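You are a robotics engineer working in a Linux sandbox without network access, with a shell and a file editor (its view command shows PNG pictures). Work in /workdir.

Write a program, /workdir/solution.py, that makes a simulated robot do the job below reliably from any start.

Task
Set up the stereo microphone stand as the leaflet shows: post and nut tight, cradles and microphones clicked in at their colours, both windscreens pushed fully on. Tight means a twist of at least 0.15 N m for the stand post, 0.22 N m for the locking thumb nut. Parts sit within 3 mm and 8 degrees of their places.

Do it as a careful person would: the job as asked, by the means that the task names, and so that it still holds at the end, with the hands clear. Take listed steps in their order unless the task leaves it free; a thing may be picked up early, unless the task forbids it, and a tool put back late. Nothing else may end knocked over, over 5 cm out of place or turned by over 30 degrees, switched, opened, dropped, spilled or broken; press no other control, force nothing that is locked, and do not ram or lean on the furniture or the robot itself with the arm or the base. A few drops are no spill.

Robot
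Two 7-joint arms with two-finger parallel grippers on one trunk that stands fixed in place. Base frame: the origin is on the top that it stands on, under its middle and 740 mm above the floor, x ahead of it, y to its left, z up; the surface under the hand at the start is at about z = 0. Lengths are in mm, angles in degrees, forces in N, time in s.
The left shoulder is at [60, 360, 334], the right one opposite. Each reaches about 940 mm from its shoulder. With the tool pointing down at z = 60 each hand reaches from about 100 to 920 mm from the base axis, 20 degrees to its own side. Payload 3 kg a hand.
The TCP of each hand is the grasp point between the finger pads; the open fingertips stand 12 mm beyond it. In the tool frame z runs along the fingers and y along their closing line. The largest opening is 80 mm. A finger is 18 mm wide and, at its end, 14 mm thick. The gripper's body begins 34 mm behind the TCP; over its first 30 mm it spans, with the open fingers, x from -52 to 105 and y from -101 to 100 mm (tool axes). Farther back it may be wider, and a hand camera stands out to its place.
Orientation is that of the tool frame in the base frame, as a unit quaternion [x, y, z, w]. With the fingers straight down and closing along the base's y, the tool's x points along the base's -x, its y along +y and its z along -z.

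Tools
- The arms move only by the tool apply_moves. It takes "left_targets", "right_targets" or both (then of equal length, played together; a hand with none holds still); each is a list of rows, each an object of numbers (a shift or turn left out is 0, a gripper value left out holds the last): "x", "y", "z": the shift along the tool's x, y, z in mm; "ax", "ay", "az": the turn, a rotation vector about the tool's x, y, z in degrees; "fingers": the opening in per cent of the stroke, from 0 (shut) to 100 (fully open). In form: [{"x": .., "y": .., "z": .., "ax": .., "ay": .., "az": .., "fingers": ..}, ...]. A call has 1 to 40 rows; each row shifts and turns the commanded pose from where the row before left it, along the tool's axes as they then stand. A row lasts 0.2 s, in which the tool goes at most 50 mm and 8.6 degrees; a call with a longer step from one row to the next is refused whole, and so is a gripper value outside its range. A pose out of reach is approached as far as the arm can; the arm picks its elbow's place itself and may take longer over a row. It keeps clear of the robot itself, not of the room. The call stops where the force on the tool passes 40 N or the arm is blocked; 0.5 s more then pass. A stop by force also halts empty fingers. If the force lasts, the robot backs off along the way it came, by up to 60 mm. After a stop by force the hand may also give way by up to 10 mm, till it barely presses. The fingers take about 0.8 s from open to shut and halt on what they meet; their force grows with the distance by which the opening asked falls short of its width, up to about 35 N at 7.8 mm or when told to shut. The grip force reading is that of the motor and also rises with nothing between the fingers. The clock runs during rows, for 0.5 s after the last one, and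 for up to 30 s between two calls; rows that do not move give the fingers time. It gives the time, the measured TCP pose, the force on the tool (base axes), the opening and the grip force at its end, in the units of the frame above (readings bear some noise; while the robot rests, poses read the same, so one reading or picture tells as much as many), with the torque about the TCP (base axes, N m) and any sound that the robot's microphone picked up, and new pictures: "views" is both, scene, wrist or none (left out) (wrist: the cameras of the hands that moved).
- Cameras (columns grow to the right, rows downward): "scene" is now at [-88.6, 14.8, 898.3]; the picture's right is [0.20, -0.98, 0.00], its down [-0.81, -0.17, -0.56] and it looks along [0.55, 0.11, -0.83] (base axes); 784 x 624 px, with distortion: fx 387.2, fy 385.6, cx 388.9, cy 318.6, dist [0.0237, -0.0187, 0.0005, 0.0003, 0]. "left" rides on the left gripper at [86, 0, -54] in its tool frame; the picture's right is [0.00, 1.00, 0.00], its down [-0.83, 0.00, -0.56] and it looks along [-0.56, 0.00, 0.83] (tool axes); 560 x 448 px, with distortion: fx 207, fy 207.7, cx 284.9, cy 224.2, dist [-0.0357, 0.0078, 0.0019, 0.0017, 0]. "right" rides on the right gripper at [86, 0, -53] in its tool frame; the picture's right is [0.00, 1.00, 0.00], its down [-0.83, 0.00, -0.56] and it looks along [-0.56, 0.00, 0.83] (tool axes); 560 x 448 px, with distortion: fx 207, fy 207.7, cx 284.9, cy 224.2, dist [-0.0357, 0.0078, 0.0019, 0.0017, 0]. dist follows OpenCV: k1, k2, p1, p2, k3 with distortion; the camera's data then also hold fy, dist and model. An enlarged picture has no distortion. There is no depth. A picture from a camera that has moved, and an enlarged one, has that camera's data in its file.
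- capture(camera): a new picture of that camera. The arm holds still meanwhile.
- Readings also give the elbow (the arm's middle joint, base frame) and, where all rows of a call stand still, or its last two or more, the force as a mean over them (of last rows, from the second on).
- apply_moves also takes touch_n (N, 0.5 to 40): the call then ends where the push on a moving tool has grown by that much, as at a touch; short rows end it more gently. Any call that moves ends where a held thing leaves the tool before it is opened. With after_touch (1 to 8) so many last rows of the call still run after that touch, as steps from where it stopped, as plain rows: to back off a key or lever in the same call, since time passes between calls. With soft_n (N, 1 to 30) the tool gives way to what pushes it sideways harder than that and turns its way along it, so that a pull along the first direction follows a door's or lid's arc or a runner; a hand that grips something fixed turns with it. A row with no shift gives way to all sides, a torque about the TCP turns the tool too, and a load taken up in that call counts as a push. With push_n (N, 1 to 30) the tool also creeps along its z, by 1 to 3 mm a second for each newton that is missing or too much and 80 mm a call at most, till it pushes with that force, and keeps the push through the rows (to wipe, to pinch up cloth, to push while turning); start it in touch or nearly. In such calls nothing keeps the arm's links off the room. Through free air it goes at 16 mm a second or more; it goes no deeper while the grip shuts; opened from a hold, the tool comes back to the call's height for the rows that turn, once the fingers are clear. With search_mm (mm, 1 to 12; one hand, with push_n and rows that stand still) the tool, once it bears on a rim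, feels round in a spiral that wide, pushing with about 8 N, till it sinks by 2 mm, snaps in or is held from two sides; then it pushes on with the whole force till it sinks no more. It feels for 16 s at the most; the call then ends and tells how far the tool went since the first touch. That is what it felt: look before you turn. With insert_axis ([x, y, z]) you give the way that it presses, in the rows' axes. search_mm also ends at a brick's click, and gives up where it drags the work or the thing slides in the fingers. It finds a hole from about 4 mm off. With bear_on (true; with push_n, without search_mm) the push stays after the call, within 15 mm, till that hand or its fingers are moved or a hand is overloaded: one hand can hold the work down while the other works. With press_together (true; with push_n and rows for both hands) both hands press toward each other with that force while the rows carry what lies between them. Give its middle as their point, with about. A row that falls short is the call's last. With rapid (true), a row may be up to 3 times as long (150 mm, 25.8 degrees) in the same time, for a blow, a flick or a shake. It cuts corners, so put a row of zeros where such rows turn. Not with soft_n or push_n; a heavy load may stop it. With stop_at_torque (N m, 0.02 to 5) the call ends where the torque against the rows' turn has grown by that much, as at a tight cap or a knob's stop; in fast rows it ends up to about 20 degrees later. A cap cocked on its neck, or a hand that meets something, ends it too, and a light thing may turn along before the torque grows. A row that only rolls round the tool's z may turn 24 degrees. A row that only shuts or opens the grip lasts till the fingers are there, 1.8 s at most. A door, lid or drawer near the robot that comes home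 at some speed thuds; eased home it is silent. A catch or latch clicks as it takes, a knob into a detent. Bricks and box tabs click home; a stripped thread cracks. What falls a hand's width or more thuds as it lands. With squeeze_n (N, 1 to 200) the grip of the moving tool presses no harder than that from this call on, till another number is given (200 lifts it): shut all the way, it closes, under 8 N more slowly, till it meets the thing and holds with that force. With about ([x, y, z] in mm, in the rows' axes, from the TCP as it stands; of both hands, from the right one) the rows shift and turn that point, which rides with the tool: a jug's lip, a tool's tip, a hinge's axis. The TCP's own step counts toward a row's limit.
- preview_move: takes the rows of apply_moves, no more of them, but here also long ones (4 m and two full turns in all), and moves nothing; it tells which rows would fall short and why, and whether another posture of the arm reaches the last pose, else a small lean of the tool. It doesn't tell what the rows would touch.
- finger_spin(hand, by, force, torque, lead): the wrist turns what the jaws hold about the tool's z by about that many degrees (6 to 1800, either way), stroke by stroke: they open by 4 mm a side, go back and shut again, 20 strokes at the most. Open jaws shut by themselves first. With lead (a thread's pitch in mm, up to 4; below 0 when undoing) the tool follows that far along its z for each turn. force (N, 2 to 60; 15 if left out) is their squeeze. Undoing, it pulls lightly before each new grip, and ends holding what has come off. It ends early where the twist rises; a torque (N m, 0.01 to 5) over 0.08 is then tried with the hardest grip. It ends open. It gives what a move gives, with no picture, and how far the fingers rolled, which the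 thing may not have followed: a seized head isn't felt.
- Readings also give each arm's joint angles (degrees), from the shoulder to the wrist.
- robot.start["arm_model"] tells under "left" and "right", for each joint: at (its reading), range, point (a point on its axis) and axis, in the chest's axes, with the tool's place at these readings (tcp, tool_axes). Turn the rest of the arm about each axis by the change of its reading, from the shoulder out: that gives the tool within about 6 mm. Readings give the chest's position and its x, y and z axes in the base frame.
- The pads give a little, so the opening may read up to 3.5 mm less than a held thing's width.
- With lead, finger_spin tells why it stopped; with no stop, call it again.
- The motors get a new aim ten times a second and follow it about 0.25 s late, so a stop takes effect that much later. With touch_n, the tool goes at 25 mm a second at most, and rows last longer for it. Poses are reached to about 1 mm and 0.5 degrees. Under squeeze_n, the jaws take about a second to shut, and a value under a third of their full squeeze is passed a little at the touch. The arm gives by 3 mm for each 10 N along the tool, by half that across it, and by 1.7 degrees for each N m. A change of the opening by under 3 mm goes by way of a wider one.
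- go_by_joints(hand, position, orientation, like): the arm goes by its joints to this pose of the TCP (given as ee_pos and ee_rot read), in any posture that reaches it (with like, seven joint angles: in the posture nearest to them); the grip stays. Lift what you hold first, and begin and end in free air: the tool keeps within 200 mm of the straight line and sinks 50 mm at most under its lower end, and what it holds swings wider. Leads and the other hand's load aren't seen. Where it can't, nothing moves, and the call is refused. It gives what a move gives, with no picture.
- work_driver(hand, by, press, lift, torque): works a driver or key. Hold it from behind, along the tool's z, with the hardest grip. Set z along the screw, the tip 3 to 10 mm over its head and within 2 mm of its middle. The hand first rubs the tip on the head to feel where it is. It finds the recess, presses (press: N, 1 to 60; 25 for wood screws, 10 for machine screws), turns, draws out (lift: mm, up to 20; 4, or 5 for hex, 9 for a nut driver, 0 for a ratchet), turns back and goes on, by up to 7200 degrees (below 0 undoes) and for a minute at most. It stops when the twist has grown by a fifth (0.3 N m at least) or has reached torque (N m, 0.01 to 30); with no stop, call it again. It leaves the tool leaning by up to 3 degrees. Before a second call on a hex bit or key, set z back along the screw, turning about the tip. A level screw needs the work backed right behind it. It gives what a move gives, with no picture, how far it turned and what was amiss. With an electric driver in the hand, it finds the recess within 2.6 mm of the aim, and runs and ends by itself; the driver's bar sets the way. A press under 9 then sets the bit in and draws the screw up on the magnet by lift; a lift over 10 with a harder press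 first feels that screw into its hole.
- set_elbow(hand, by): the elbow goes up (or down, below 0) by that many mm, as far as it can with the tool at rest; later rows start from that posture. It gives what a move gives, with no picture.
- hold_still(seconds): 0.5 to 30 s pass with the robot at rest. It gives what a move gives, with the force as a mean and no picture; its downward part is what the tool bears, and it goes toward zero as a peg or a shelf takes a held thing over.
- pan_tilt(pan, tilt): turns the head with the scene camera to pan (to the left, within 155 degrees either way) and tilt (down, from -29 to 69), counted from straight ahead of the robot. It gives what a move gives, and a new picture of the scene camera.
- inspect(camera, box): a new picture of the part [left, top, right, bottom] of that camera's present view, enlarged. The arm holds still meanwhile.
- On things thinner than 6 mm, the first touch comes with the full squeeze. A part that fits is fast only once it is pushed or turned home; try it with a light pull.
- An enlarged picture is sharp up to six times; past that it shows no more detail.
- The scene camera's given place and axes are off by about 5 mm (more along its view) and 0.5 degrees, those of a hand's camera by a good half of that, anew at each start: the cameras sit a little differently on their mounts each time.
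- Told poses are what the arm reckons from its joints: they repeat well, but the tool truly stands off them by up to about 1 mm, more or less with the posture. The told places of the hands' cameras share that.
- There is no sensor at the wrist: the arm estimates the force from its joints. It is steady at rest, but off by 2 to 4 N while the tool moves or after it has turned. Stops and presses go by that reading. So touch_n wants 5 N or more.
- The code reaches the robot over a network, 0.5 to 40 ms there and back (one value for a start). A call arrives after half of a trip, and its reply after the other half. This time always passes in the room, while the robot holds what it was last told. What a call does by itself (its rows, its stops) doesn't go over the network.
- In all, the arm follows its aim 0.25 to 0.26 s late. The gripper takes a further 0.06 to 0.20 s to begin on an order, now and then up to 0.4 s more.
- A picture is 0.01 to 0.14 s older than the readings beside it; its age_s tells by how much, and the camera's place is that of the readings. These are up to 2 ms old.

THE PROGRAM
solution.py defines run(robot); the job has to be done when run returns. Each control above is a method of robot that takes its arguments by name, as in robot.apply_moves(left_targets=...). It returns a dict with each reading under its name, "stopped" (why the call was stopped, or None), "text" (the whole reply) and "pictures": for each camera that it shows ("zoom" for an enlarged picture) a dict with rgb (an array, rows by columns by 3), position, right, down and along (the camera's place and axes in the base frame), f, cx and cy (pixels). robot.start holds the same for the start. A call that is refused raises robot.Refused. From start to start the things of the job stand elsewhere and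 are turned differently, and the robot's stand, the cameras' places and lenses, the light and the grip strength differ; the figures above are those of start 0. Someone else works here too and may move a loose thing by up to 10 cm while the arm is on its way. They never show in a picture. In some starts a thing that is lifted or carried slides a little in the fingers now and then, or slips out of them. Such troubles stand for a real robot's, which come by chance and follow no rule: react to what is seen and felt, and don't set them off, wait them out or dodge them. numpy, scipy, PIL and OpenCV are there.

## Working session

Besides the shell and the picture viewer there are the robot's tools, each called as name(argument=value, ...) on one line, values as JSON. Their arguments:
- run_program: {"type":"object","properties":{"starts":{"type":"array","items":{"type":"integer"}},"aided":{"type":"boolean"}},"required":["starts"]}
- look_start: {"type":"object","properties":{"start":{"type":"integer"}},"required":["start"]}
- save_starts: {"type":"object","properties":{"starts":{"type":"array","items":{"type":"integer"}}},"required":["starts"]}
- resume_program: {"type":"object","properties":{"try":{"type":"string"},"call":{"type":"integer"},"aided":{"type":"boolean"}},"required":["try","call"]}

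Start 0 reads:
clock: 0.0
left_ee_pos: [554.0, 248.7, 301.3]
left_ee_rot: [0.0, 1.0, 0.0, 0.0]
left_contact_force: [0.0, 0.0, 0.0]
left_moment: [0.0, 0.0, 0.0]
left_gripper_width: 80.0
left_grasp_force: 0.0
left_joint angles: [7.8, -5.0, 4.8, 129.2, 0.5, 55.8, 12.3]
left_elbow: [113.0, 346.0, 655.9]
right_ee_pos: [518.4, -139.5, 266.0]
right_ee_rot: [0.0, 1.0, 0.0, 0.0]
right_contact_force: [0.0, 0.0, 0.0]
right_moment: [0.0, 0.0, 0.0]
right_gripper_width: 80.0
right_grasp_force: 0.0
right_joint angles: [20.1, -2.0, 5.5, 131.3, 0.2, 50.7, 25.5]
right_elbow: [124.0, -328.1, 653.1]
chest position: [0.1, -0.0, 333.9]
chest axes: [[1.0, 0.0004, 0.0], [-0.0004, 1.0, 0.0], [0.0, 0.0, 1.0]]
head pan, tilt: [11.8, 56.1]
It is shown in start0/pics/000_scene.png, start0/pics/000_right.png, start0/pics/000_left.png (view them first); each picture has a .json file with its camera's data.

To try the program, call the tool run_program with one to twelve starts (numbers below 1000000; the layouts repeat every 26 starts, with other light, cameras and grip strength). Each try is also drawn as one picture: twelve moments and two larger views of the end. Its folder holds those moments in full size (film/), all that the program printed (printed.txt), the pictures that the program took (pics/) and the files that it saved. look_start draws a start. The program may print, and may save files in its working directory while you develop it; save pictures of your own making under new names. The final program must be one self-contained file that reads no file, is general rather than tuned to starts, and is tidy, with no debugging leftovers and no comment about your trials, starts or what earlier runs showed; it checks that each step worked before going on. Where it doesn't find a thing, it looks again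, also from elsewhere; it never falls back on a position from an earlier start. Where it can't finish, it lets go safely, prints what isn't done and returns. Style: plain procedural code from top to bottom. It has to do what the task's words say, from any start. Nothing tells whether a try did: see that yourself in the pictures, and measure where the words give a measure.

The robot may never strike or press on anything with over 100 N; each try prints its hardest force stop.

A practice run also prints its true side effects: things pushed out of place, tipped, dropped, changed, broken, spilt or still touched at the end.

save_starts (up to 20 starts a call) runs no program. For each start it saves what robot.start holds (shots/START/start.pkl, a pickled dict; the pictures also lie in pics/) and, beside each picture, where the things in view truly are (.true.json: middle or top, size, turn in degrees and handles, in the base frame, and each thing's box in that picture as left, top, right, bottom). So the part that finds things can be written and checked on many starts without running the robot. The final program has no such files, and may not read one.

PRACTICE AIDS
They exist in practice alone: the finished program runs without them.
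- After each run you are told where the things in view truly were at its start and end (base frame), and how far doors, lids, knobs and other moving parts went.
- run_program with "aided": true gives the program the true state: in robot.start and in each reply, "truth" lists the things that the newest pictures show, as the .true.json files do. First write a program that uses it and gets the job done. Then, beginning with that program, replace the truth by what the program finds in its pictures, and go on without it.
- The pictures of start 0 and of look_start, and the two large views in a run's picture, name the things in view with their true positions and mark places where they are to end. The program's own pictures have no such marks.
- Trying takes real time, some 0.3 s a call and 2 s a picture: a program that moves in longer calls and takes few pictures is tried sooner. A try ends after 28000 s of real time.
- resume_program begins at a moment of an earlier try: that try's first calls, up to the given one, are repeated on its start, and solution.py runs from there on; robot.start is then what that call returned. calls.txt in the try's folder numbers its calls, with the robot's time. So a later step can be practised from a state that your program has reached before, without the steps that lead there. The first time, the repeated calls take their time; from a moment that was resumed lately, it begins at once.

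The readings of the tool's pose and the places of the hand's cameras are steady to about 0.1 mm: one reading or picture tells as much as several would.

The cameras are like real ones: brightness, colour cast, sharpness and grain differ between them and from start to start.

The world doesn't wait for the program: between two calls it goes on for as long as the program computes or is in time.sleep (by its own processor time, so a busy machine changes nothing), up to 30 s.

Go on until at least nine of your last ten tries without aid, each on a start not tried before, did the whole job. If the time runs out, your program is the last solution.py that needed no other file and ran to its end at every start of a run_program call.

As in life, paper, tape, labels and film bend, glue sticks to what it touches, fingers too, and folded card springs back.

```bash
cd /workdir && ls -laR . | head -50 && cat start0/pics/*.json; nproc; free -g; python3 -c "import cv2, scipy, numpy; print(cv2.__version__, scipy.__version__, numpy.__version__)"
```

```text
.:
total 16
drwxr-xr-x  4 agent agent 4096 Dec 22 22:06 .
drwxr-xr-x 22 root  root  4096 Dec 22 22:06 ..
drwxr-xr-x  2 agent agent 4096 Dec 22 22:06 pics
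drwxr-xr-x  3 agent agent 4096 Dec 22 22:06 start0

./pics:
total 8
drwxr-xr-x 2 agent agent 4096 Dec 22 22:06 .
drwxr-xr-x 4 agent agent 4096 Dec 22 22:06 ..

./start0:
total 12
drwxr-xr-x 3 agent agent 4096 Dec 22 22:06 .
drwxr-xr-x 4 agent agent 4096 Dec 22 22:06 ..
drwxr-xr-x 2 agent agent 4096 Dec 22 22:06 pics

./start0/pics:
total 1284
drwxr-xr-x 2 agent agent   4096 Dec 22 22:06 .
drwxr-xr-x 3 agent agent   4096 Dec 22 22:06 ..
-rw-r--r-- 1 agent agent    268 Jan  1  1970 000_left.json
-rw-r--r-- 1 agent agent 329373 Jan  1  1970 000_left.png
-rw-r--r-- 1 agent agent    271 Jan  1  1970 000_right.json
-rw-r--r-- 1 agent agent 307289 Jan  1  1970 000_right.png
-rw-r--r-- 1 agent agent    272 Jan  1  1970 000_scene.json
-rw-r--r-- 1 agent agent 647620 Jan  1  1970 000_scene.png
{"position": [467.6, 248.6, 354.7], "right": [0.0012, 1.0, -0.0], "down": [0.8268, -0.0011, 0.5625], "along": [0.5625, -0.0008, -0.8268], "f": 207.0, "cx": 284.9, "cy": 224.2, "fy": 207.7, "dist": [-0.0357, 0.0078, 0.0019, 0.0017, 0], "model": "radial", "age_s": 0.05}{"position": [433.1, -139.8, 319.4], "right": [0.0006, 1.0, -0.0004], "down": [0.8265, -0.0002, 0.563], "along": [0.563, -0.0008, -0.8265], "f": 207.0, "cx": 284.9, "cy": 224.2, "fy": 207.7, "dist": [-0.0357, 0.0078, 0.0019, 0.0017, 0], "model": "radial", "age_s": 0.021}{"position": [-88.6, 14.8, 898.3], "right": [0.2047, -0.9788, 0.0], "down": [-0.8123, -0.1699, -0.5579], "along": [0.5461, 0.1142, -0.8299], "f": 387.2, "cx": 388.9, "cy": 318.6, "fy": 385.6, "dist": [0.0237, -0.0187, 0.0005, 0.0003, 0], "model": "radial", "age_s": 0.024}2
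               total        used        free      shared  buff/cache   available
Mem:               3           0           3           0           0           3
Swap:              0           0           0
4.12.0 1.16.1 2.3.5
```

View /workdir/start0/pics/000_scene.png

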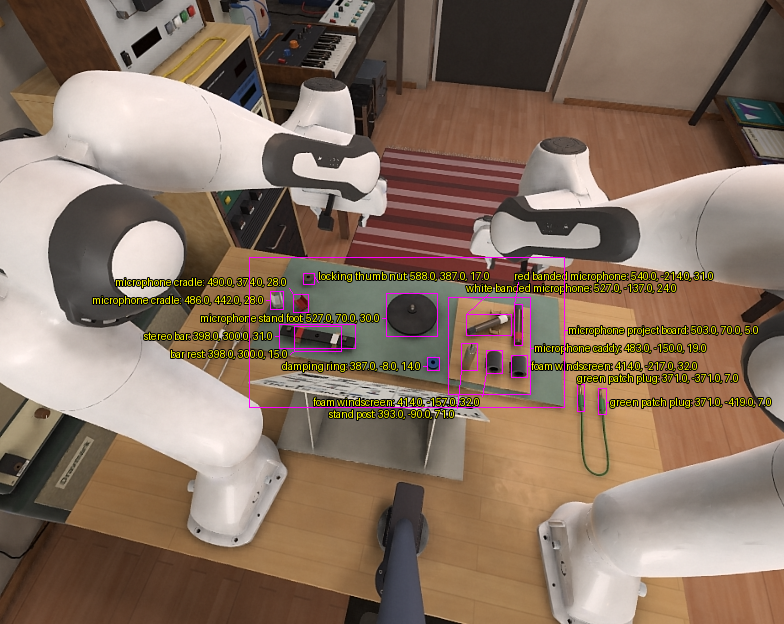

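View /workdir/start0/pics/000_right.png

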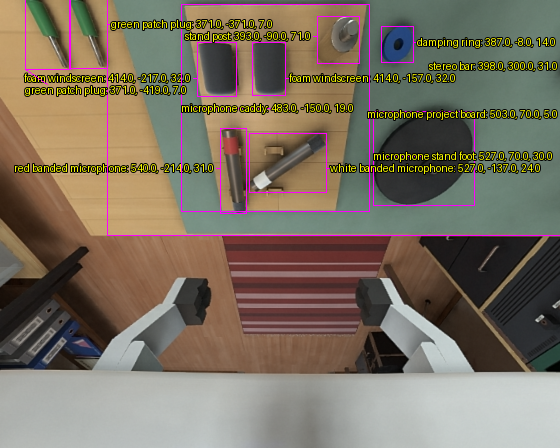

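View /workdir/start0/pics/000_left.png

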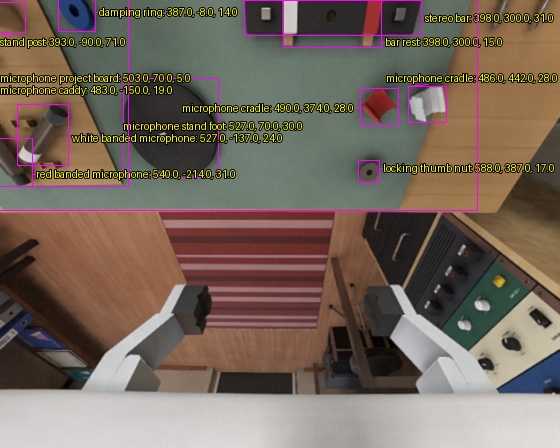

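save_starts(starts=[0,1,2,3,4,5,6,7,8,9,10,11,12])

```text
shots/0: start.pkl, pics/000_scene.true.json, pics/000_right.true.json, pics/000_left.true.json
shots/1: start.pkl, pics/000_scene.true.json, pics/000_right.true.json, pics/000_left.true.json
shots/2: start.pkl, pics/000_scene.true.json, pics/000_right.true.json, pics/000_left.true.json
shots/3: start.pkl, pics/000_scene.true.json, pics/000_right.true.json, pics/000_left.true.json
shots/4: start.pkl, pics/000_scene.true.json, pics/000_right.true.json, pics/000_left.true.json
shots/5: start.pkl, pics/000_scene.true.json, pics/000_right.true.json, pics/000_left.true.json
shots/6: start.pkl, pics/000_scene.true.json, pics/000_right.true.json, pics/000_left.true.json
shots/7: start.pkl, pics/000_scene.true.json, pics/000_right.true.json, pics/000_left.true.json
shots/8: start.pkl, pics/000_scene.true.json, pics/000_right.true.json, pics/000_left.true.json
shots/9: start.pkl, pics/000_scene.true.json, pics/000_right.true.json, pics/000_left.true.json
shots/10: start.pkl, pics/000_scene.true.json, pics/000_right.true.json, pics/000_left.true.json
shots/11: start.pkl, pics/000_scene.true.json, pics/000_right.true.json, pics/000_left.true.json
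shots/12: start.pkl, pics/000_scene.true.json, pics/000_right.true.json, pics/000_left.true.json
```

look_start(start=1)

```text
clock: 0.0
left_ee_pos: [514.6, 241.2, 302.1]
left_ee_rot: [-0.001, 1.0, -0.001, 0.001]
left_contact_force: [0.0, 0.0, 0.0]
left_moment: [0.0, 0.0, 0.0]
left_gripper_width: 80.0
left_grasp_force: 0.1
left_joint angles: [7.6, -11.4, 6.9, 136.1, 1.7, 55.2, 13.5]
left_elbow: [76.0, 347.9, 660.1]
right_ee_pos: [660.9, -222.3, 352.6]
right_ee_rot: [0.0, 1.0, 0.0, 0.0]
right_contact_force: [0.0, 0.0, 0.0]
right_moment: [0.0, 0.0, 0.0]
right_gripper_width: 80.0
right_grasp_force: 0.1
right_joint angles: [7.5, 11.2, 5.9, 101.1, -1.2, 67.8, 13.7]
right_elbow: [199.0, -333.0, 628.1]
chest position: [0.1, -0.0, 334.1]
chest axes: [[1.0, 0.0, 0.0], [0.0, 1.0, 0.0], [0.0, 0.0, 1.0]]
head pan, tilt: [5.4, 54.2]
pictures: runs/002_start1/pics/000_scene.png, runs/002_start1/pics/000_right.png, runs/002_start1/pics/000_left.png
```

```bash
cd /workdir && ls -R shots/0; cat shots/0/pics/000_scene.true.json; echo; python3 -c "
import pickle
d=pickle.load(open('shots/0/start.pkl','rb'))
for k,v in d.items():
    if k!='pictures': print(k, v)
    else:
        for c,p in v.items(): print(c, {a:(b if a!='rgb' else b.shape) for a,b in p.items()})
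"
```

```text
shots/0:
pics
start.pkl

shots/0/pics:
000_left.json
000_left.png
000_left.true.json
000_right.json
000_right.png
000_right.true.json
000_scene.json
000_scene.png
000_scene.true.json
{"time_s": 0.0, "things": [{"name": "microphone stand foot", "centre": [527.0, 70.0, 30.0], "size": [140.0, 140.0, 42.0], "yaw": -155.0, "tilt": 0, "foot_top_z": [9.0, 51.0], "box": [386, 293, 437, 336]}, {"name": "damping ring", "centre": [387.0, -8.0, 14.0], "size": [32.0, 32.0, 9.0], "yaw": -93.0, "tilt": 0, "foot_top_z": [9.0, 18.0], "box": [427, 357, 439, 370]}, {"name": "stereo bar", "centre": [398.0, 300.0, 31.0], "size": [200.0, 28.0, 20.0], "yaw": 90.0, "tilt": 0, "foot_top_z": [21.0, 41.0], "box": [279, 324, 355, 348]}, {"name": "foam windscreen", "centre": [414.0, -217.0, 32.0], "size": [36.0, 36.0, 48.0], "yaw": 90.0, "tilt": 90, "foot_top_z": [12.0, 52.0], "box": [511, 355, 527, 377]}, {"name": "foam windscreen", "centre": [414.0, -157.0, 32.0], "size": [36.0, 36.0, 48.0], "yaw": 90.0, "tilt": 90, "foot_top_z": [12.0, 52.0], "box": [486, 350, 502, 373]}, {"name": "stand post", "centre": [393.0, -90.0, 71.0], "size": [23.0, 23.0, 114.0], "yaw": 90.0, "tilt": 0, "foot_top_z": [14.0, 128.0], "box": [461, 343, 477, 370]}, {"name": "locking thumb nut", "centre": [588.0, 387.0, 17.0], "size": [32.0, 32.0, 16.0], "yaw": 102.0, "tilt": 0, "foot_top_z": [9.0, 25.0], "box": [303, 273, 314, 284]}, {"name": "microphone cradle", "centre": [486.0, 442.0, 28.0], "size": [27.0, 32.0, 38.0], "yaw": -60.0, "tilt": 0, "foot_top_z": [9.0, 47.0], "box": [270, 291, 283, 309]}, {"name": "white banded microphone", "centre": [527.0, -137.0, 24.0], "size": [20.0, 124.0, 20.0], "yaw": -145.0, "tilt": 11, "foot_top_z": [12.0, 36.0], "box": [466, 314, 511, 335]}, {"name": "microphone cradle",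 "centre": [490.0, 374.0, 28.0], "size": [27.0, 32.0, 38.0], "yaw": -38.0, "tilt": 0, "foot_top_z": [9.0, 47.0], "box": [293, 294, 308, 312]}, {"name": "red banded microphone", "centre": [540.0, -214.0, 31.0], "size": [20.0, 124.0, 20.0], "yaw": 90.0, "tilt": 7, "foot_top_z": [20.0, 42.0], "box": [514, 304, 522, 345]}, {"name": "microphone caddy", "centre": [483.0, -150.0, 19.0], "size": [200.0, 260.0, 19.0], "yaw": 90.0, "tilt": 0, "foot_top_z": [9.0, 28.0], "box": [448, 297, 530, 394]}, {"name": "bar rest", "centre": [398.0, 300.0, 15.0], "size": [112.0, 50.0, 12.0], "yaw": 90.0, "tilt": 0, "foot_top_z": [9.0, 21.0], "box": [294, 326, 341, 351]}, {"name": "microphone project board", "centre": [503.0, 70.0, 5.0], "size": [800.0, 330.0, 9.0], "yaw": 90.0, "tilt": 0, "foot_top_z": [0.0, 9.0], "box": [249, 257, 564, 407]}, {"name": "green patch plug", "centre": [371.0, -371.0, 7.0], "size": [14.0, 14.0, 68.0], "yaw": 71.0, "tilt": 90, "foot_top_z": [0.0, 14.0], "box": [577, 384, 584, 411]}, {"name": "green patch plug", "centre": [371.0, -419.0, 7.0], "size": [14.0, 14.0, 68.0], "yaw": -71.0, "tilt": 90, "foot_top_z": [0.0, 14.0], "box": [598, 388, 606, 414]}]}
stopped None
text clock: 0.0
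left_ee_pos: [554.0, 248.7, 301.3]
left_ee_rot: [0.0, 1.0, 0.0, 0.0]
left_contact_force: [0.0, 0.0, 0.0]
left_moment: [0.0, 0.0, 0.0]
left_gripper_width: 80.0
left_grasp_force: 0.0
left_joint angles: [7.8, -5.0, 4.8, 129.2, 0.5, 55.8, 12.3]
left_elbow: [113.0, 346.0, 655.9]
right_ee_pos: [518.4, -139.5, 266.0]
right_ee_rot: [0.0, 1.0, 0.0, 0.0]
right_contact_force: [0.0, 0.0, 0.0]
right_moment: [0.0, 0.0, 0.0]
right_gripper_width: 80.0
right_grasp_force: 0.0
right_joint angles: [20.1, -2.0, 5.5, 131.3, 0.2, 50.7, 25.5]
right_elbow: [124.0, -328.1, 653.1]
chest position: [0.1, -0.0, 333.9]
chest axes: [[1.0, 0.0004, 0.0], [-0.0004, 1.0, 0.0], [0.0, 0.0, 1.0]]
head pan, tilt: [11.8, 56.1]
clock 0.0
left_ee_pos [554.0, 248.7, 301.3]
left_ee_rot [0.0, 1.0, 0.0, 0.0]
left_contact_force [0.0, 0.0, 0.0]
left_moment [0.0, 0.0, 0.0]
left_gripper_width 80.0
left_grasp_force 0.0
left_joint angles [7.8, -5.0, 4.8, 129.2, 0.5, 55.8, 12.3]
left_elbow [113.0, 346.0, 655.9]
right_ee_pos [518.4, -139.5, 266.0]
right_ee_rot [0.0, 1.0, 0.0, 0.0]
right_contact_force [0.0, 0.0, 0.0]
right_moment [0.0, 0.0, 0.0]
right_gripper_width 80.0
right_grasp_force 0.0
right_joint angles [20.1, -2.0, 5.5, 131.3, 0.2, 50.7, 25.5]
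right_elbow [124.0, -328.1, 653.1]
chest position [0.1, -0.0, 333.9]
chest axes [[1.0, 0.0004, 0.0], [-0.0004, 1.0, 0.0], [0.0, 0.0, 1.0]]
head pan, tilt [11.8, 56.1]
scene {'position': array([-88.6,  14.8, 898.3]), 'right': array([ 0.2047, -0.9788,  0.    ]), 'down': array([-0.8123, -0.1699, -0.5579]), 'along': array([ 0.5461,  0.1142, -0.8299]), 'f': 387.2, 'cx': 388.9, 'cy': 318.6, 'fy': 385.6, 'dist': array([ 0.0237, -0.0187,  0.0005,  0.0003,  0.    ]), 'model': 'radial', 'age_s': 0.024, 'rgb': (624, 784, 3)}
right {'position': array([ 433.1, -139.8,  319.4]), 'right': array([ 6.e-04,  1.e+00, -4.e-04]), 'down': array([ 8.265e-01, -2.000e-04,  5.630e-01]), 'along': array([ 5.630e-01, -8.000e-04, -8.265e-01]), 'f': 207.0, 'cx': 284.9, 'cy': 224.2, 'fy': 207.7, 'dist': array([-0.0357,  0.0078,  0.0019,  0.0017,  0.    ]), 'model': 'radial', 'age_s': 0.021, 'rgb': (448, 560, 3)}
left {'position': array([467.6, 248.6, 354.7]), 'right': array([ 0.0012,  1.    , -0.    ]), 'down': array([ 0.8268, -0.0011,  0.5625]), 'along': array([ 5.625e-01, -8.000e-04, -8.268e-01]), 'f': 207.0, 'cx': 284.9, 'cy': 224.2, 'fy': 207.7, 'dist': array([-0.0357,  0.0078,  0.0019,  0.0017,  0.    ]), 'model': 'radial', 'age_s': 0.05, 'rgb': (448, 560, 3)}
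arm_model {'left': {'at': [7.85, -5.02, 4.79, 129.21, 0.49, 55.84, 12.29], 'range': [[-164.0, 164.0], [-99.0, 99.0], [-164.0, 164.0], [6.0, 174.0], [-164.0, 164.0], [-33.0, 179.0], [-209.0, 119.0]], 'point': [[60.0, 360.0, 0.0], [60.0, 360.0, 0.0], [32.6, 363.8, 314.8], [112.8, 345.8, 322.0], [468.2, 267.3, 174.4], [468.2, 267.3, 174.4], [554.1, 248.5, 67.3]], 'axis': [[0.0, 0.0, -1.0], [0.1366, 0.9906, 0.0], [0.0866, -0.0119, -0.9962], [0.2185, 0.9758, 0.0073], [-0.8079, 0.1767, 0.5622], [0.2138, 0.9769, 0.0002], [0.0007, -0.0004, 1.0]], 'slides': [False, False, False, False, False, False, False], 'tcp': [554.0, 248.6, -32.7], 'tool_axes': [[-1.0, 0.0009, 0.0007], [0.0009, 1.0, 0.0004], [-0.0007, 0.0004, -1.0]]}, 'right': {'at': [20.14, -1.99, 5.51, 131.33, 0.23, 50.68, 25.51], 'range': [[-164.0, 164.0], [-99.0, 99.0], [-164.0, 164.0], [6.0, 174.0], [-164.0, 164.0], [-33.0, 179.0], [-209.0, 119.0]], 'point': [[60.0, -360.0, 0.0], [60.0, -360.0, 0.0], [49.7, -363.8, 315.8], [124.0, -328.1, 318.7], [439.1, -177.5, 139.0], [439.1, -177.5, 139.0], [518.5, -139.6, 32.0]], 'axis': [[0.0, 0.0, 1.0], [-0.3443, 0.9388, 0.0], [-0.0327, -0.012, 0.9994], [-0.4328, 0.9015, -0.0033], [0.698, 0.3328, -0.634], [-0.4305, 0.9026, -0.0002], [-0.0003, -0.0003, -1.0]], 'slides': [False, False, False, False, False, False, False], 'tcp': [518.5, -139.7, -68.0], 'tool_axes': [[-1.0, 0.0002, 0.0003], [0.0002, 1.0, -0.0003], [-0.0003, -0.0003, -1.0]]}}
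```

View /workdir/runs/002_start1/pics/000_scene.png

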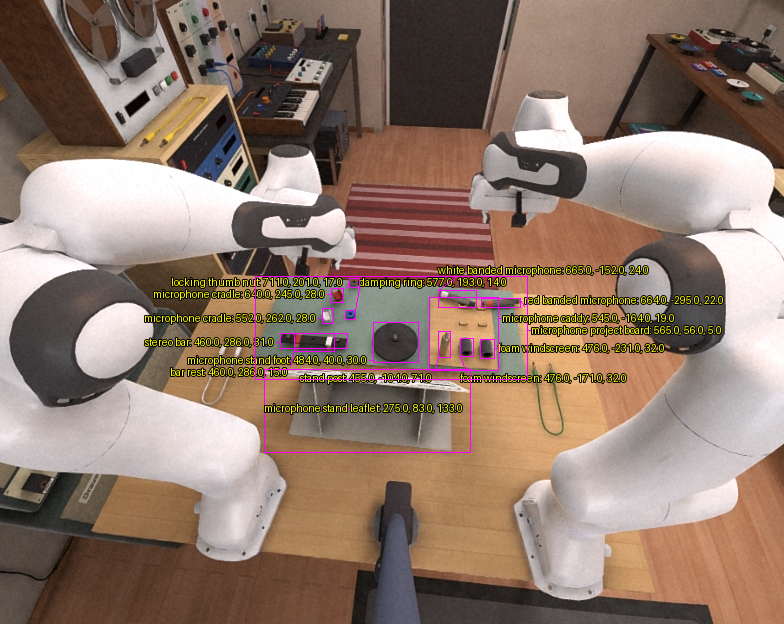

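save_starts(starts=[13,14,15,16,17,18,19,20,21,22,23,24,25])

```text
shots/13: start.pkl, pics/000_scene.true.json, pics/000_right.true.json, pics/000_left.true.json
shots/14: start.pkl, pics/000_scene.true.json, pics/000_right.true.json, pics/000_left.true.json
shots/15: start.pkl, pics/000_scene.true.json, pics/000_right.true.json, pics/000_left.true.json
shots/16: start.pkl, pics/000_scene.true.json, pics/000_right.true.json, pics/000_left.true.json
shots/17: start.pkl, pics/000_scene.true.json, pics/000_right.true.json, pics/000_left.true.json
shots/18: start.pkl, pics/000_scene.true.json, pics/000_right.true.json, pics/000_left.true.json
shots/19: start.pkl, pics/000_scene.true.json, pics/000_right.true.json, pics/000_left.true.json
shots/20: start.pkl, pics/000_scene.true.json, pics/000_right.true.json, pics/000_left.true.json
shots/21: start.pkl, pics/000_scene.true.json, pics/000_right.true.json, pics/000_left.true.json
shots/22: start.pkl, pics/000_scene.true.json, pics/000_right.true.json, pics/000_left.true.json
shots/23: start.pkl, pics/000_scene.true.json, pics/000_right.true.json, pics/000_left.true.json
shots/24: start.pkl, pics/000_scene.true.json, pics/000_right.true.json, pics/000_left.true.json
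shots/25: start.pkl, pics/000_scene.true.json, pics/000_right.true.json, pics/000_left.true.json
```

```bash
cd /workdir && cat > tab.py <<'E'
import json,collections,pickle
T=collections.defaultdict(list)
for s in range(26):
    seen={}
    for c in ('scene','left','right'):
        for t in json.load(open(f'shots/{s}/pics/000_{c}.true.json'))['things']:
            seen[(t['name'],tuple(t['centre']))]=t
    for t in seen.values(): T[t['name']].append((s,t))
for n,l in T.items():
    print('==',n,len(l), set(tuple(t['size']) for s,t in l), set(k for s,t in l for k in t)-{'name','centre','size','yaw','tilt','foot_top_z','box'})
    if any(w in n for w in ('microphone','ring','bar','foam','post','nut')):
        print('; '.join(f"{s}:{[int(v) for v in t['centre']]} y{int(t['yaw'])} t{t['tilt']}".replace(', ',',') for s,t in l))
E
python3 tab.py
python3 -c "
import pickle,cv2,numpy as np
ims=[]
for s in range(12):
    d=pickle.load(open(f'shots/{s}/start.pkl','rb'))
    im=d['pictures']['scene']['rgb'][200:480,190:610]
    im=cv2.resize(im,None,fx=1.2,fy=1.2,interpolation=cv2.INTER_CUBIC)
    ims.append(im)
cv2.imwrite('m0.png',np.vstack([np.hstack(ims[i:i+3]) for i in range(0,12,3)])[:,:,::-1])
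"
```

```text
== microphone stand foot 26 {(140.0, 140.0, 42.0)} set()
0:[527,70,30] y-155 t0; 1:[484,40,30] y11 t0; 2:[444,69,30] y68 t0; 3:[441,13,30] y118 t0; 4:[502,67,30] y-110 t0; 5:[455,4,30] y-97 t0; 6:[468,-30,30] y90 t0; 7:[517,67,30] y86 t0; 8:[468,70,30] y90 t0; 9:[474,44,30] y-11 t0; 10:[471,73,30] y90 t0; 11:[546,-44,30] y-97 t0; 12:[522,35,30] y90 t0; 13:[518,70,30] y90 t0; 14:[638,70,30] y-147 t0; 15:[434,100,30] y4 t0; 16:[526,4,30] y94 t0; 17:[521,-3,30] y155 t0; 18:[411,-20,30] y-53 t0; 19:[542,17,30] y144 t0; 20:[437,78,30] y-11 t0; 21:[593,67,30] y84 t0; 22:[529,92,30] y167 t0; 23:[613,91,30] y72 t0; 24:[522,-4,30] y69 t0; 25:[646,-20,30] y-22 t0
== damping ring 26 {(32.0, 32.0, 9.0)} set()
0:[387,-8,14] y-93 t0; 1:[577,193,14] y-135 t0; 2:[481,438,14] y92 t0; 3:[500,170,14] y50 t0; 4:[603,333,14] y-61 t0; 5:[465,301,14] y-75 t0; 6:[556,267,14] y-27 t0; 7:[378,164,14] y-91 t0; 8:[533,205,14] y-123 t0; 9:[595,280,14] y35 t0; 10:[576,129,14] y121 t0; 11:[648,130,14] y96 t0; 12:[525,184,14] y170 t0; 13:[410,176,14] y-103 t0; 14:[700,225,14] y110 t0; 15:[640,17,14] y-169 t0; 16:[550,186,14] y59 t0; 17:[637,169,14] y-83 t0; 18:[426,334,14] y38 t0; 19:[600,352,14] y115 t0; 20:[632,116,14] y113 t0; 21:[604,343,14] y67 t0; 22:[661,95,14] y165 t0; 23:[637,383,14] y-45 t0; 24:[657,-68,14] y142 t0; 25:[491,-98,14] y-65 t0
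== stereo bar 26 {(200.0, 28.0, 20.0)} set()
0:[398,300,31] y90 t0; 1:[460,286,31] y90 t0; 2:[398,300,31] y90 t0; 3:[402,246,31] y90 t0; 4:[400,282,31] y90 t0; 5:[398,200,31] y90 t0; 6:[398,200,31] y90 t0; 7:[406,314,31] y90 t0; 8:[398,300,31] y90 t0; 9:[409,247,31] y89 t0; 10:[402,304,31] y90 t0; 11:[398,200,31] y90 t0; 12:[450,265,31] y90 t0; 13:[448,300,31] y90 t0; 14:[448,300,31] y90 t0; 15:[398,300,31] y90 t0; 16:[353,216,31] y91 t0; 17:[404,220,31] y90 t0; 18:[348,200,31] y90 t0; 19:[448,250,31] y90 t0; 20:[398,300,31] y90 t0; 21:[398,300,31] y90 t0; 22:[398,300,31] y90 t0; 23:[448,300,31] y90 t0; 24:[402,215,31] y90 t0; 25:[456,212,31] y90 t0
== foam windscreen 52 {(36.0, 36.0, 48.0)} set()
0:[414,-217,32] y90 t90; 0:[414,-157,32] y90 t90; 1:[476,-231,32] y90 t90; 1:[476,-171,32] y90 t90; 2:[414,-217,32] y90 t90; 2:[414,-157,32] y90 t90; 3:[421,-271,32] y91 t90; 3:[421,-211,32] y90 t90; 4:[415,-235,32] y90 t90; 4:[415,-175,32] y90 t90; 5:[414,-317,32] y90 t90; 5:[414,-257,32] y90 t90; 6:[414,-317,32] y90 t90; 6:[414,-257,32] y90 t90; 7:[426,-203,32] y91 t90; 7:[425,-143,32] y91 t90; 8:[414,-217,32] y90 t90; 8:[414,-157,32] y90 t90; 9:[420,-270,32] y90 t90; 9:[421,-210,32] y90 t90; 10:[415,-213,32] y90 t90; 10:[415,-153,32] y90 t90; 11:[414,-317,32] y90 t90; 11:[414,-257,32] y90 t90; 12:[470,-252,32] y91 t90; 12:[470,-192,32] y91 t90; 13:[464,-217,32] y90 t90; 13:[464,-157,32] y90 t90; 14:[464,-217,32] y90 t90; 14:[464,-157,32] y90 t90; 15:[414,-217,32] y90 t90; 15:[414,-157,32] y90 t90; 16:[375,-301,32] y91 t90; 16:[375,-241,32] y91 t90; 17:[423,-297,32] y91 t90; 17:[423,-237,32] y91 t90; 18:[364,-317,32] y90 t90; 18:[364,-257,32] y90 t90; 19:[464,-267,32] y90 t90; 19:[464,-207,32] y90 t90; 20:[414,-217,32] y90 t90; 20:[414,-157,32] y90 t90; 21:[414,-217,32] y90 t90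; 21:[414,-157,32] y90 t90; 22:[414,-217,32] y90 t90; 22:[414,-157,32] y90 t90; 23:[464,-217,32] y90 t90; 23:[464,-157,32] y90 t90; 24:[419,-301,32] y90 t90; 24:[419,-241,32] y90 t90; 25:[469,-305,32] y90 t90; 25:[469,-245,32] y90 t90
== stand post 26 {(23.0, 23.0, 114.0)} set()
0:[393,-90,71] y90 t0; 1:[455,-104,71] y90 t0; 2:[393,-90,71] y90 t0; 3:[399,-144,71] y90 t0; 4:[394,-108,71] y90 t0; 5:[393,-190,71] y90 t0; 6:[393,-190,71] y90 t0; 7:[404,-76,71] y90 t0; 8:[393,-90,71] y90 t0; 9:[400,-143,71] y89 t0; 10:[395,-86,71] y90 t0; 11:[393,-190,71] y90 t0; 12:[448,-125,71] y90 t0; 13:[443,-90,71] y90 t0; 14:[443,-90,71] y90 t0; 15:[393,-90,71] y90 t0; 16:[353,-174,71] y91 t0; 17:[402,-170,71] y90 t0; 18:[343,-190,71] y90 t0; 19:[443,-140,71] y90 t0; 20:[393,-90,71] y90 t0; 21:[393,-90,71] y90 t0; 22:[393,-90,71] y90 t0; 23:[443,-90,71] y90 t0; 24:[398,-175,71] y90 t0; 25:[449,-178,71] y90 t0
== locking thumb nut 26 {(32.0, 32.0, 16.0)} set()
0:[588,387,17] y102 t0; 1:[711,201,17] y5 t0; 2:[578,226,17] y-87 t0; 3:[618,226,17] y67 t0; 4:[575,274,17] y-45 t0; 5:[542,212,17] y-149 t0; 6:[511,101,17] y-31 t0; 7:[546,309,17] y90 t0; 8:[585,294,17] y81 t0; 9:[654,204,17] y126 t0; 10:[630,258,17] y-114 t0; 11:[594,191,17] y-65 t0; 12:[584,147,17] y-179 t0; 13:[704,215,17] y-43 t0; 14:[625,328,17] y-41 t0; 15:[536,289,17] y-77 t0; 16:[577,134,17] y-1 t0; 17:[583,227,17] y37 t0; 18:[552,201,17] y-32 t0; 19:[691,142,17] y93 t0; 20:[601,217,17] y178 t0; 21:[620,257,17] y9 t0; 22:[649,262,17] y28 t0; 23:[700,252,17] y-24 t0; 24:[610,278,17] y145 t0; 25:[592,189,17] y163 t0
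== microphone cradle 52 {(27.0, 32.0, 38.0)} set()
0:[486,442,28] y-60 t0; 0:[490,374,28] y-38 t0; 1:[552,262,28] y-67 t0; 1:[640,245,28] y125 t0; 2:[499,347,28] y-142 t0; 2:[488,275,28] y90 t0; 3:[473,267,28] y24 t0; 3:[493,221,28] y90 t0; 4:[467,321,28] y179 t0; 4:[467,253,28] y164 t0; 5:[519,325,28] y15 t0; 5:[478,164,28] y-11 t0; 6:[469,258,28] y110 t0; 6:[452,92,28] y43 t0; 7:[488,401,28] y-109 t0; 7:[529,219,28] y156 t0; 8:[474,382,28] y54 t0; 8:[505,268,28] y111 t0; 9:[475,272,28] y56 t0; 9:[514,205,28] y-104 t0; 10:[484,411,28] y-39 t0; 10:[520,324,28] y129 t0; 11:[470,224,28] y-40 t0; 11:[469,73,28] y-110 t0; 12:[559,370,28] y-17 t0; 12:[545,302,28] y38 t0; 13:[557,290,28] y76 t0; 13:[536,211,28] y-112 t0; 14:[551,363,28] y41 t0; 14:[551,235,28] y-1 t0; 15:[474,412,28] y131 t0; 15:[488,275,28] y90 t0; 16:[475,333,28] y-64 t0; 16:[467,171,28] y53 t0; 17:[499,303,28] y-20 t0; 17:[514,203,28] y86 t0; 18:[410,229,28] y84 t0; 18:[415,122,28] y-101 t0; 19:[546,256,28] y126 t0; 19:[548,154,28] y61 t0; 20:[549,395,28] y-34 t0; 20:[467,281,28] y-156 t0; 21:[507,321,28] y109 t0; 21:[507,260,28] y-22 t0; 22:[471,310,28] y178 t0; 22:[519,279,28] y152 t0; 23:[538,345,28] y90 t0; 23:[566,280,28] y-97 t0; 24:[487,316,28] y56 t0; 24:[490,162,28] y65 t0; 25:[547,257,28] y90 t0; 25:[565,118,28] y-164 t0
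== white banded microphone 26 {(20.0, 124.0, 20.0)} set()
0:[527,-137,24] y-145 t11; 1:[665,-152,24] y-19 t11; 2:[540,-154,31] y90 t7; 3:[547,-207,31] y90 t7; 4:[530,-163,24] y39 t4; 5:[540,-254,31] y90 t7; 6:[599,-236,24] y-103 t10; 7:[583,-105,24] y-56 t11; 8:[599,-113,24] y-111 t11; 9:[578,-163,24] y-35 t11; 10:[570,-105,24] y-50 t11; 11:[597,-224,24] y33 t11; 12:[596,-188,31] y90 t7; 13:[583,-109,24] y120 t11; 14:[580,-120,24] y-99 t11; 15:[529,-118,24] y-96 t11; 16:[537,-195,24] y-142 t11; 17:[549,-192,24] y-13 t11; 18:[433,-264,24] y6 t11; 19:[586,-166,24] y168 t11; 20:[584,-117,24] y-159 t11; 21:[606,-144,24] y32 t11; 22:[540,-154,31] y90 t7; 23:[594,-108,24] y-113 t11; 24:[545,-238,31] y90 t7; 25:[584,-207,24] y-94 t11
== red banded microphone 26 {(20.0, 124.0, 20.0)} set()
0:[540,-214,31] y90 t7; 1:[664,-295,22] y9 t57; 2:[536,-294,19] y78 t0; 3:[619,-335,19] y161 t11; 4:[565,-340,19] y-27 t169; 5:[547,-359,23] y-4 t4; 6:[566,-372,19] y93 t1; 7:[570,-241,23] y37 t37; 8:[565,-247,24] y-130 t11; 9:[561,-296,24] y-91 t11; 10:[568,-268,23] y16 t13; 11:[529,-427,19] y74 t33; 12:[591,-360,19] y72 t11; 13:[693,-194,19] y-177 t11; 14:[575,-255,23] y1 t12; 15:[521,-265,19] y-84 t1; 16:[501,-296,31] y91 t7; 17:[643,-289,19] y176 t11; 18:[496,-414,19] y-155 t79; 19:[590,-264,31] y90 t7; 20:[565,-270,19] y103 t2; 21:[564,-298,21] y179 t12; 22:[570,-297,19] y-100 t0; 23:[578,-291,19] y72 t87; 24:[545,-298,31] y90 t7; 25:[639,-279,24] y-85 t5
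== microphone caddy 26 {(200.0, 260.0, 19.0)} set()
0:[483,-150,19] y90 t0; 1:[545,-164,19] y90 t0; 2:[483,-150,19] y90 t0; 3:[490,-204,19] y90 t0; 4:[484,-168,19] y90 t0; 5:[483,-250,19] y90 t0; 6:[483,-250,19] y90 t0; 7:[494,-135,19] y90 t0; 8:[483,-150,19] y90 t0; 9:[490,-204,19] y89 t0; 10:[484,-147,19] y90 t0; 11:[483,-250,19] y90 t0; 12:[539,-185,19] y90 t0; 13:[533,-150,19] y90 t0; 14:[533,-150,19] y90 t0; 15:[483,-150,19] y90 t0; 16:[444,-233,19] y91 t0; 17:[492,-229,19] y90 t0; 18:[433,-250,19] y90 t0; 19:[533,-200,19] y90 t0; 20:[483,-150,19] y90 t0; 21:[483,-150,19] y90 t0; 22:[483,-150,19] y90 t0; 23:[533,-150,19] y90 t0; 24:[488,-235,19] y90 t0; 25:[538,-238,19] y90 t0
== bar rest 26 {(112.0, 50.0, 12.0)} set()
0:[398,300,15] y90 t0; 1:[460,286,15] y90 t0; 2:[398,300,15] y90 t0; 3:[402,246,15] y90 t0; 4:[400,282,15] y90 t0; 5:[398,200,15] y90 t0; 6:[398,200,15] y90 t0; 7:[406,314,15] y90 t0; 8:[398,300,15] y90 t0; 9:[409,247,15] y89 t0; 10:[402,304,15] y90 t0; 11:[398,200,15] y90 t0; 12:[450,265,15] y90 t0; 13:[448,300,15] y90 t0; 14:[448,300,15] y90 t0; 15:[398,300,15] y90 t0; 16:[353,216,15] y91 t0; 17:[404,220,15] y90 t0; 18:[348,200,15] y90 t0; 19:[448,250,15] y90 t0; 20:[398,300,15] y90 t0; 21:[398,300,15] y90 t0; 22:[398,300,15] y90 t0; 23:[448,300,15] y90 t0; 24:[402,215,15] y90 t0; 25:[456,212,15] y90 t0
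== microphone project board 25 {(800.0, 330.0, 9.0)} set()
0:[503,70,5] y90 t0; 1:[565,56,5] y90 t0; 2:[503,70,5] y90 t0; 3:[509,16,5] y90 t0; 4:[504,52,5] y90 t0; 5:[503,-30,5] y90 t0; 6:[503,-30,5] y90 t0; 7:[513,85,5] y90 t0; 8:[503,70,5] y90 t0; 9:[512,16,5] y89 t0; 10:[506,73,5] y90 t0; 11:[503,-30,5] y90 t0; 12:[557,36,5] y90 t0; 13:[553,70,5] y90 t0; 14:[553,70,5] y90 t0; 15:[503,70,5] y90 t0; 16:[461,-13,5] y91 t0; 17:[511,-9,5] y90 t0; 18:[453,-30,5] y90 t0; 20:[503,70,5] y90 t0; 21:[503,70,5] y90 t0; 22:[503,70,5] y90 t0; 23:[553,70,5] y90 t0; 24:[507,-15,5] y90 t0; 25:[560,-18,5] y90 t0
== green patch plug 39 {(14.0, 14.0, 68.0)} set()
== microphone stand leaflet 11 {(420.0, 193.0, 265.0)} set()
1:[275,83,133] y89 t0; 2:[221,121,133] y90 t0; 3:[213,33,133] y94 t0; 4:[229,110,133] y90 t0; 7:[223,61,133] y90 t0; 8:[224,79,133] y89 t0; 9:[214,33,133] y89 t0; 12:[263,79,133] y94 t0; 15:[214,86,133] y87 t0; 17:[212,-59,133] y92 t0; 23:[272,17,133] y92 t0Traceback (most recent call last):
  File "/workdir/tab.py", line 10, in <module>
    print('==',n,len(l), set(tuple(t['size']) for s,t in l), set(k for s,t in l for k in t)-{'name','centre','size','yaw','tilt','foot_top_z','box'})
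                         ~~~^^^^^^^^^^^^^^^^^^^^^^^^^^^^^^^
  File "/workdir/tab.py", line 10, in <genexpr>
    print('==',n,len(l), set(tuple(t['size']) for s,t in l), set(k for s,t in l for k in t)-{'name','centre','size','yaw','tilt','foot_top_z','box'})
                                   ~^^^^^^^^
KeyError: 'size'
```

View /workdir/m0.png

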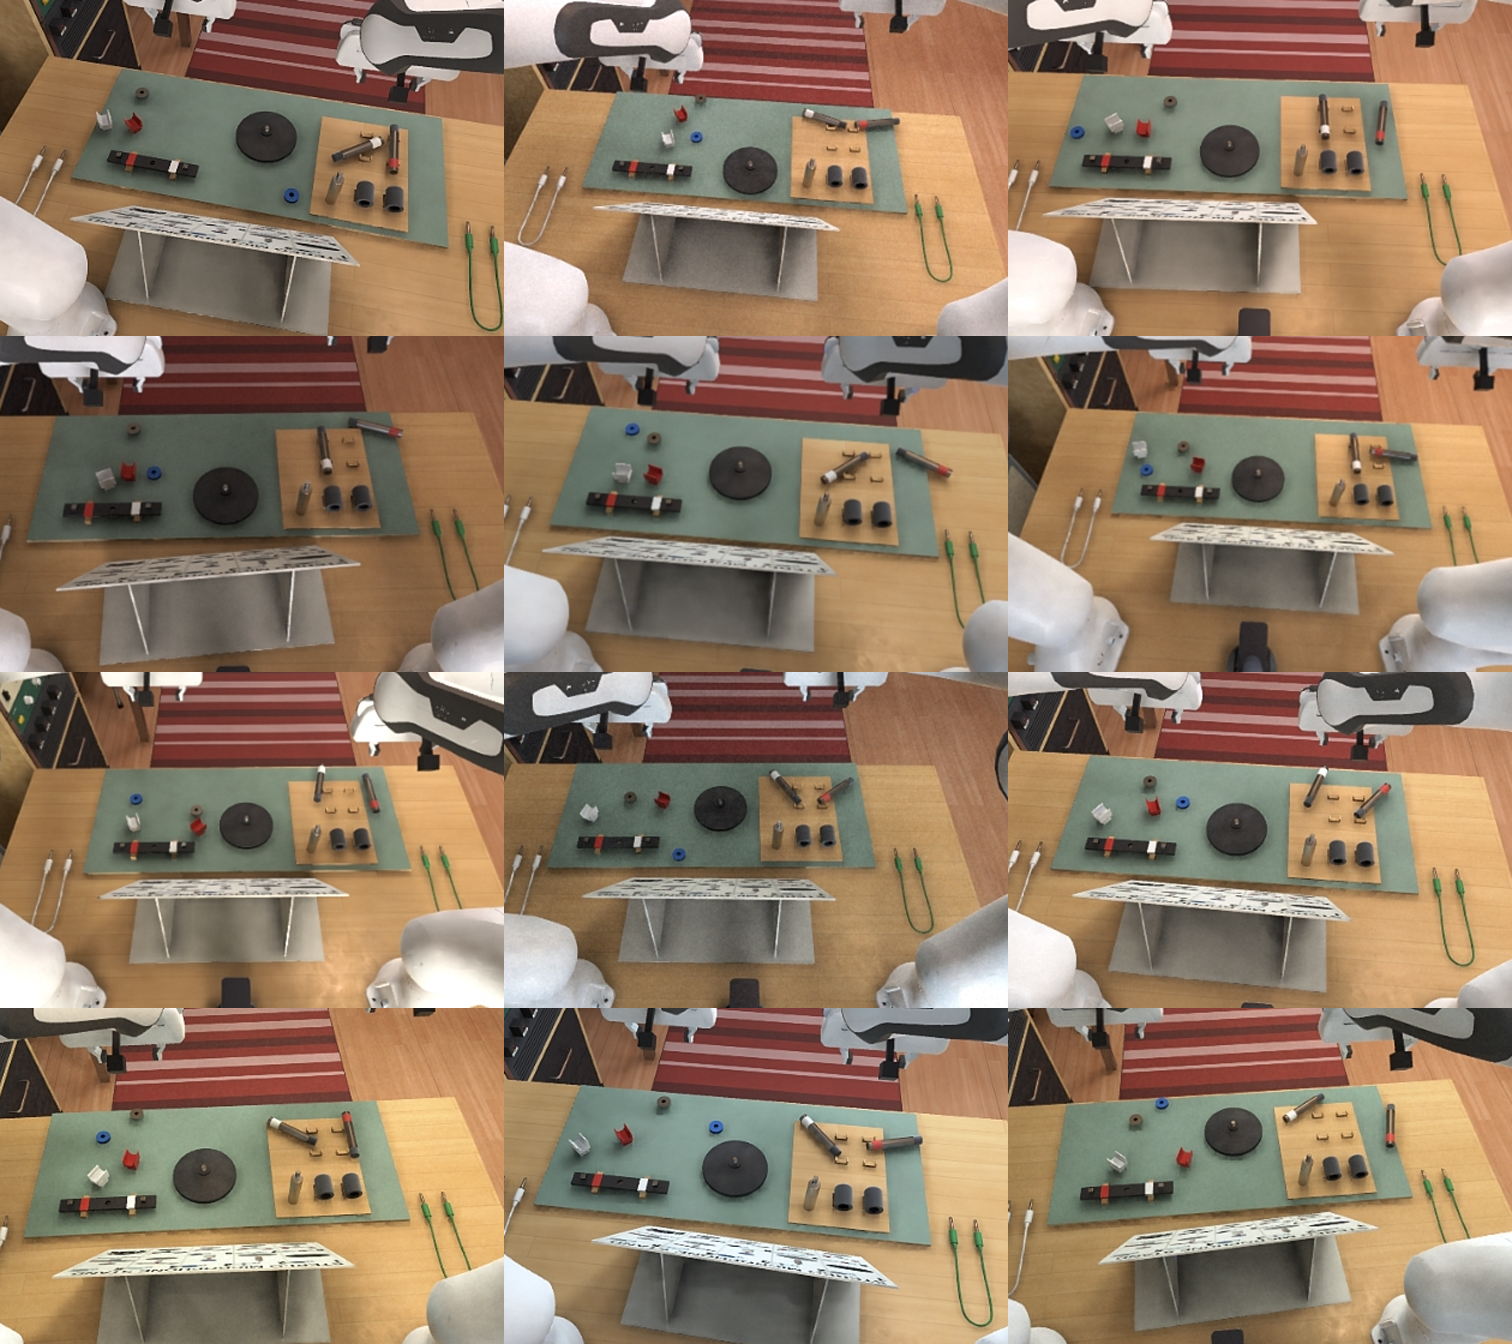

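```bash
cd /workdir && mkdir -p dev && cat > dev/base.py <<'E'
import numpy as np, cv2, pickle
from scipy.spatial.transform import Rotation as Rot

S = {}
def note(r):
    S.update({k: v for k, v in r.items() if k != 'pictures'})
    return r
def pose(h):
    return np.array(S[h + '_ee_pos'], float), Rot.from_quat(S[h + '_ee_rot']).as_matrix()
def down(yaw=0.0):
    return Rot.from_euler('z', yaw, degrees=True).as_matrix() @ np.diag([-1., 1, -1])
def rows_between(p0, R0, p1, R1, step=45., turn=8.):
    rv = Rot.from_matrix(R0.T @ R1).as_rotvec(degrees=True)
    n = int(max(1, np.ceil(np.linalg.norm(p1 - p0) / step), np.ceil(np.linalg.norm(rv) / turn)))
    rows = []; R = R0
    for i in range(n):
        d = R.T @ (p1 - p0) / n
        rows.append(dict(zip(('x', 'y', 'z', 'ax', 'ay', 'az'), map(float, [*d, *(rv / n)]))))
        R = R @ Rot.from_rotvec(rv / n, degrees=True).as_matrix()
    return rows
def go(robot, h, p=None, R=None, step=45., turn=8., fingers=None, **kw):
    p0, R0 = pose(h)
    rows = rows_between(p0, R0, p0 if p is None else np.array(p, float), R0 if R is None else R, step, turn)
    if fingers is not None: rows[0]['fingers'] = fingers
    for i in range(0, len(rows), 40):
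        r = note(robot.apply_moves(**{h + '_targets': rows[i:i + 40]}, **kw))
        if r['stopped']:
            print('stopped', r['stopped']); break
    return r
E
cat dev/base.py > solution.py; cat >> solution.py <<'E'
def run(robot):
    note(robot.start)
    print(robot.start.keys())
    print(robot.start.get('truth'))
    r=robot.inspect(camera='scene', box=[240,330,500,460]); print(r['text'], r.keys())
    r=robot.inspect(camera='scene', box=[260,265,370,355])
    r=robot.inspect(camera='scene', box=[430,295,550,395])
    r=go(robot,'right',[520,-350,300]); print(r['text'])
    go(robot,'left',[500,200,320],down(-90))
    print(S['text'])
    r=robot.preview_move(left_targets=[{'az':90}]); print(r)
    go(robot,'left',[500,200,320],down(0))
    go(robot,'left',[500,200,320],down(90))
    go(robot,'left',[500,100,320],down(179))
    print(S['text'])
    R=Rot.from_euler('y',20,degrees=True).as_matrix()@down(179)
    r=go(robot,'left',[400,80,200],R,views='both')
    print(S['text'])
    r=robot.inspect(camera='left', box=[100,50,460,340])
    print({k:(v if k!='rgb' else v.shape) for k,v in r['pictures']['zoom'].items()})
E
```

```text
(no output)
```

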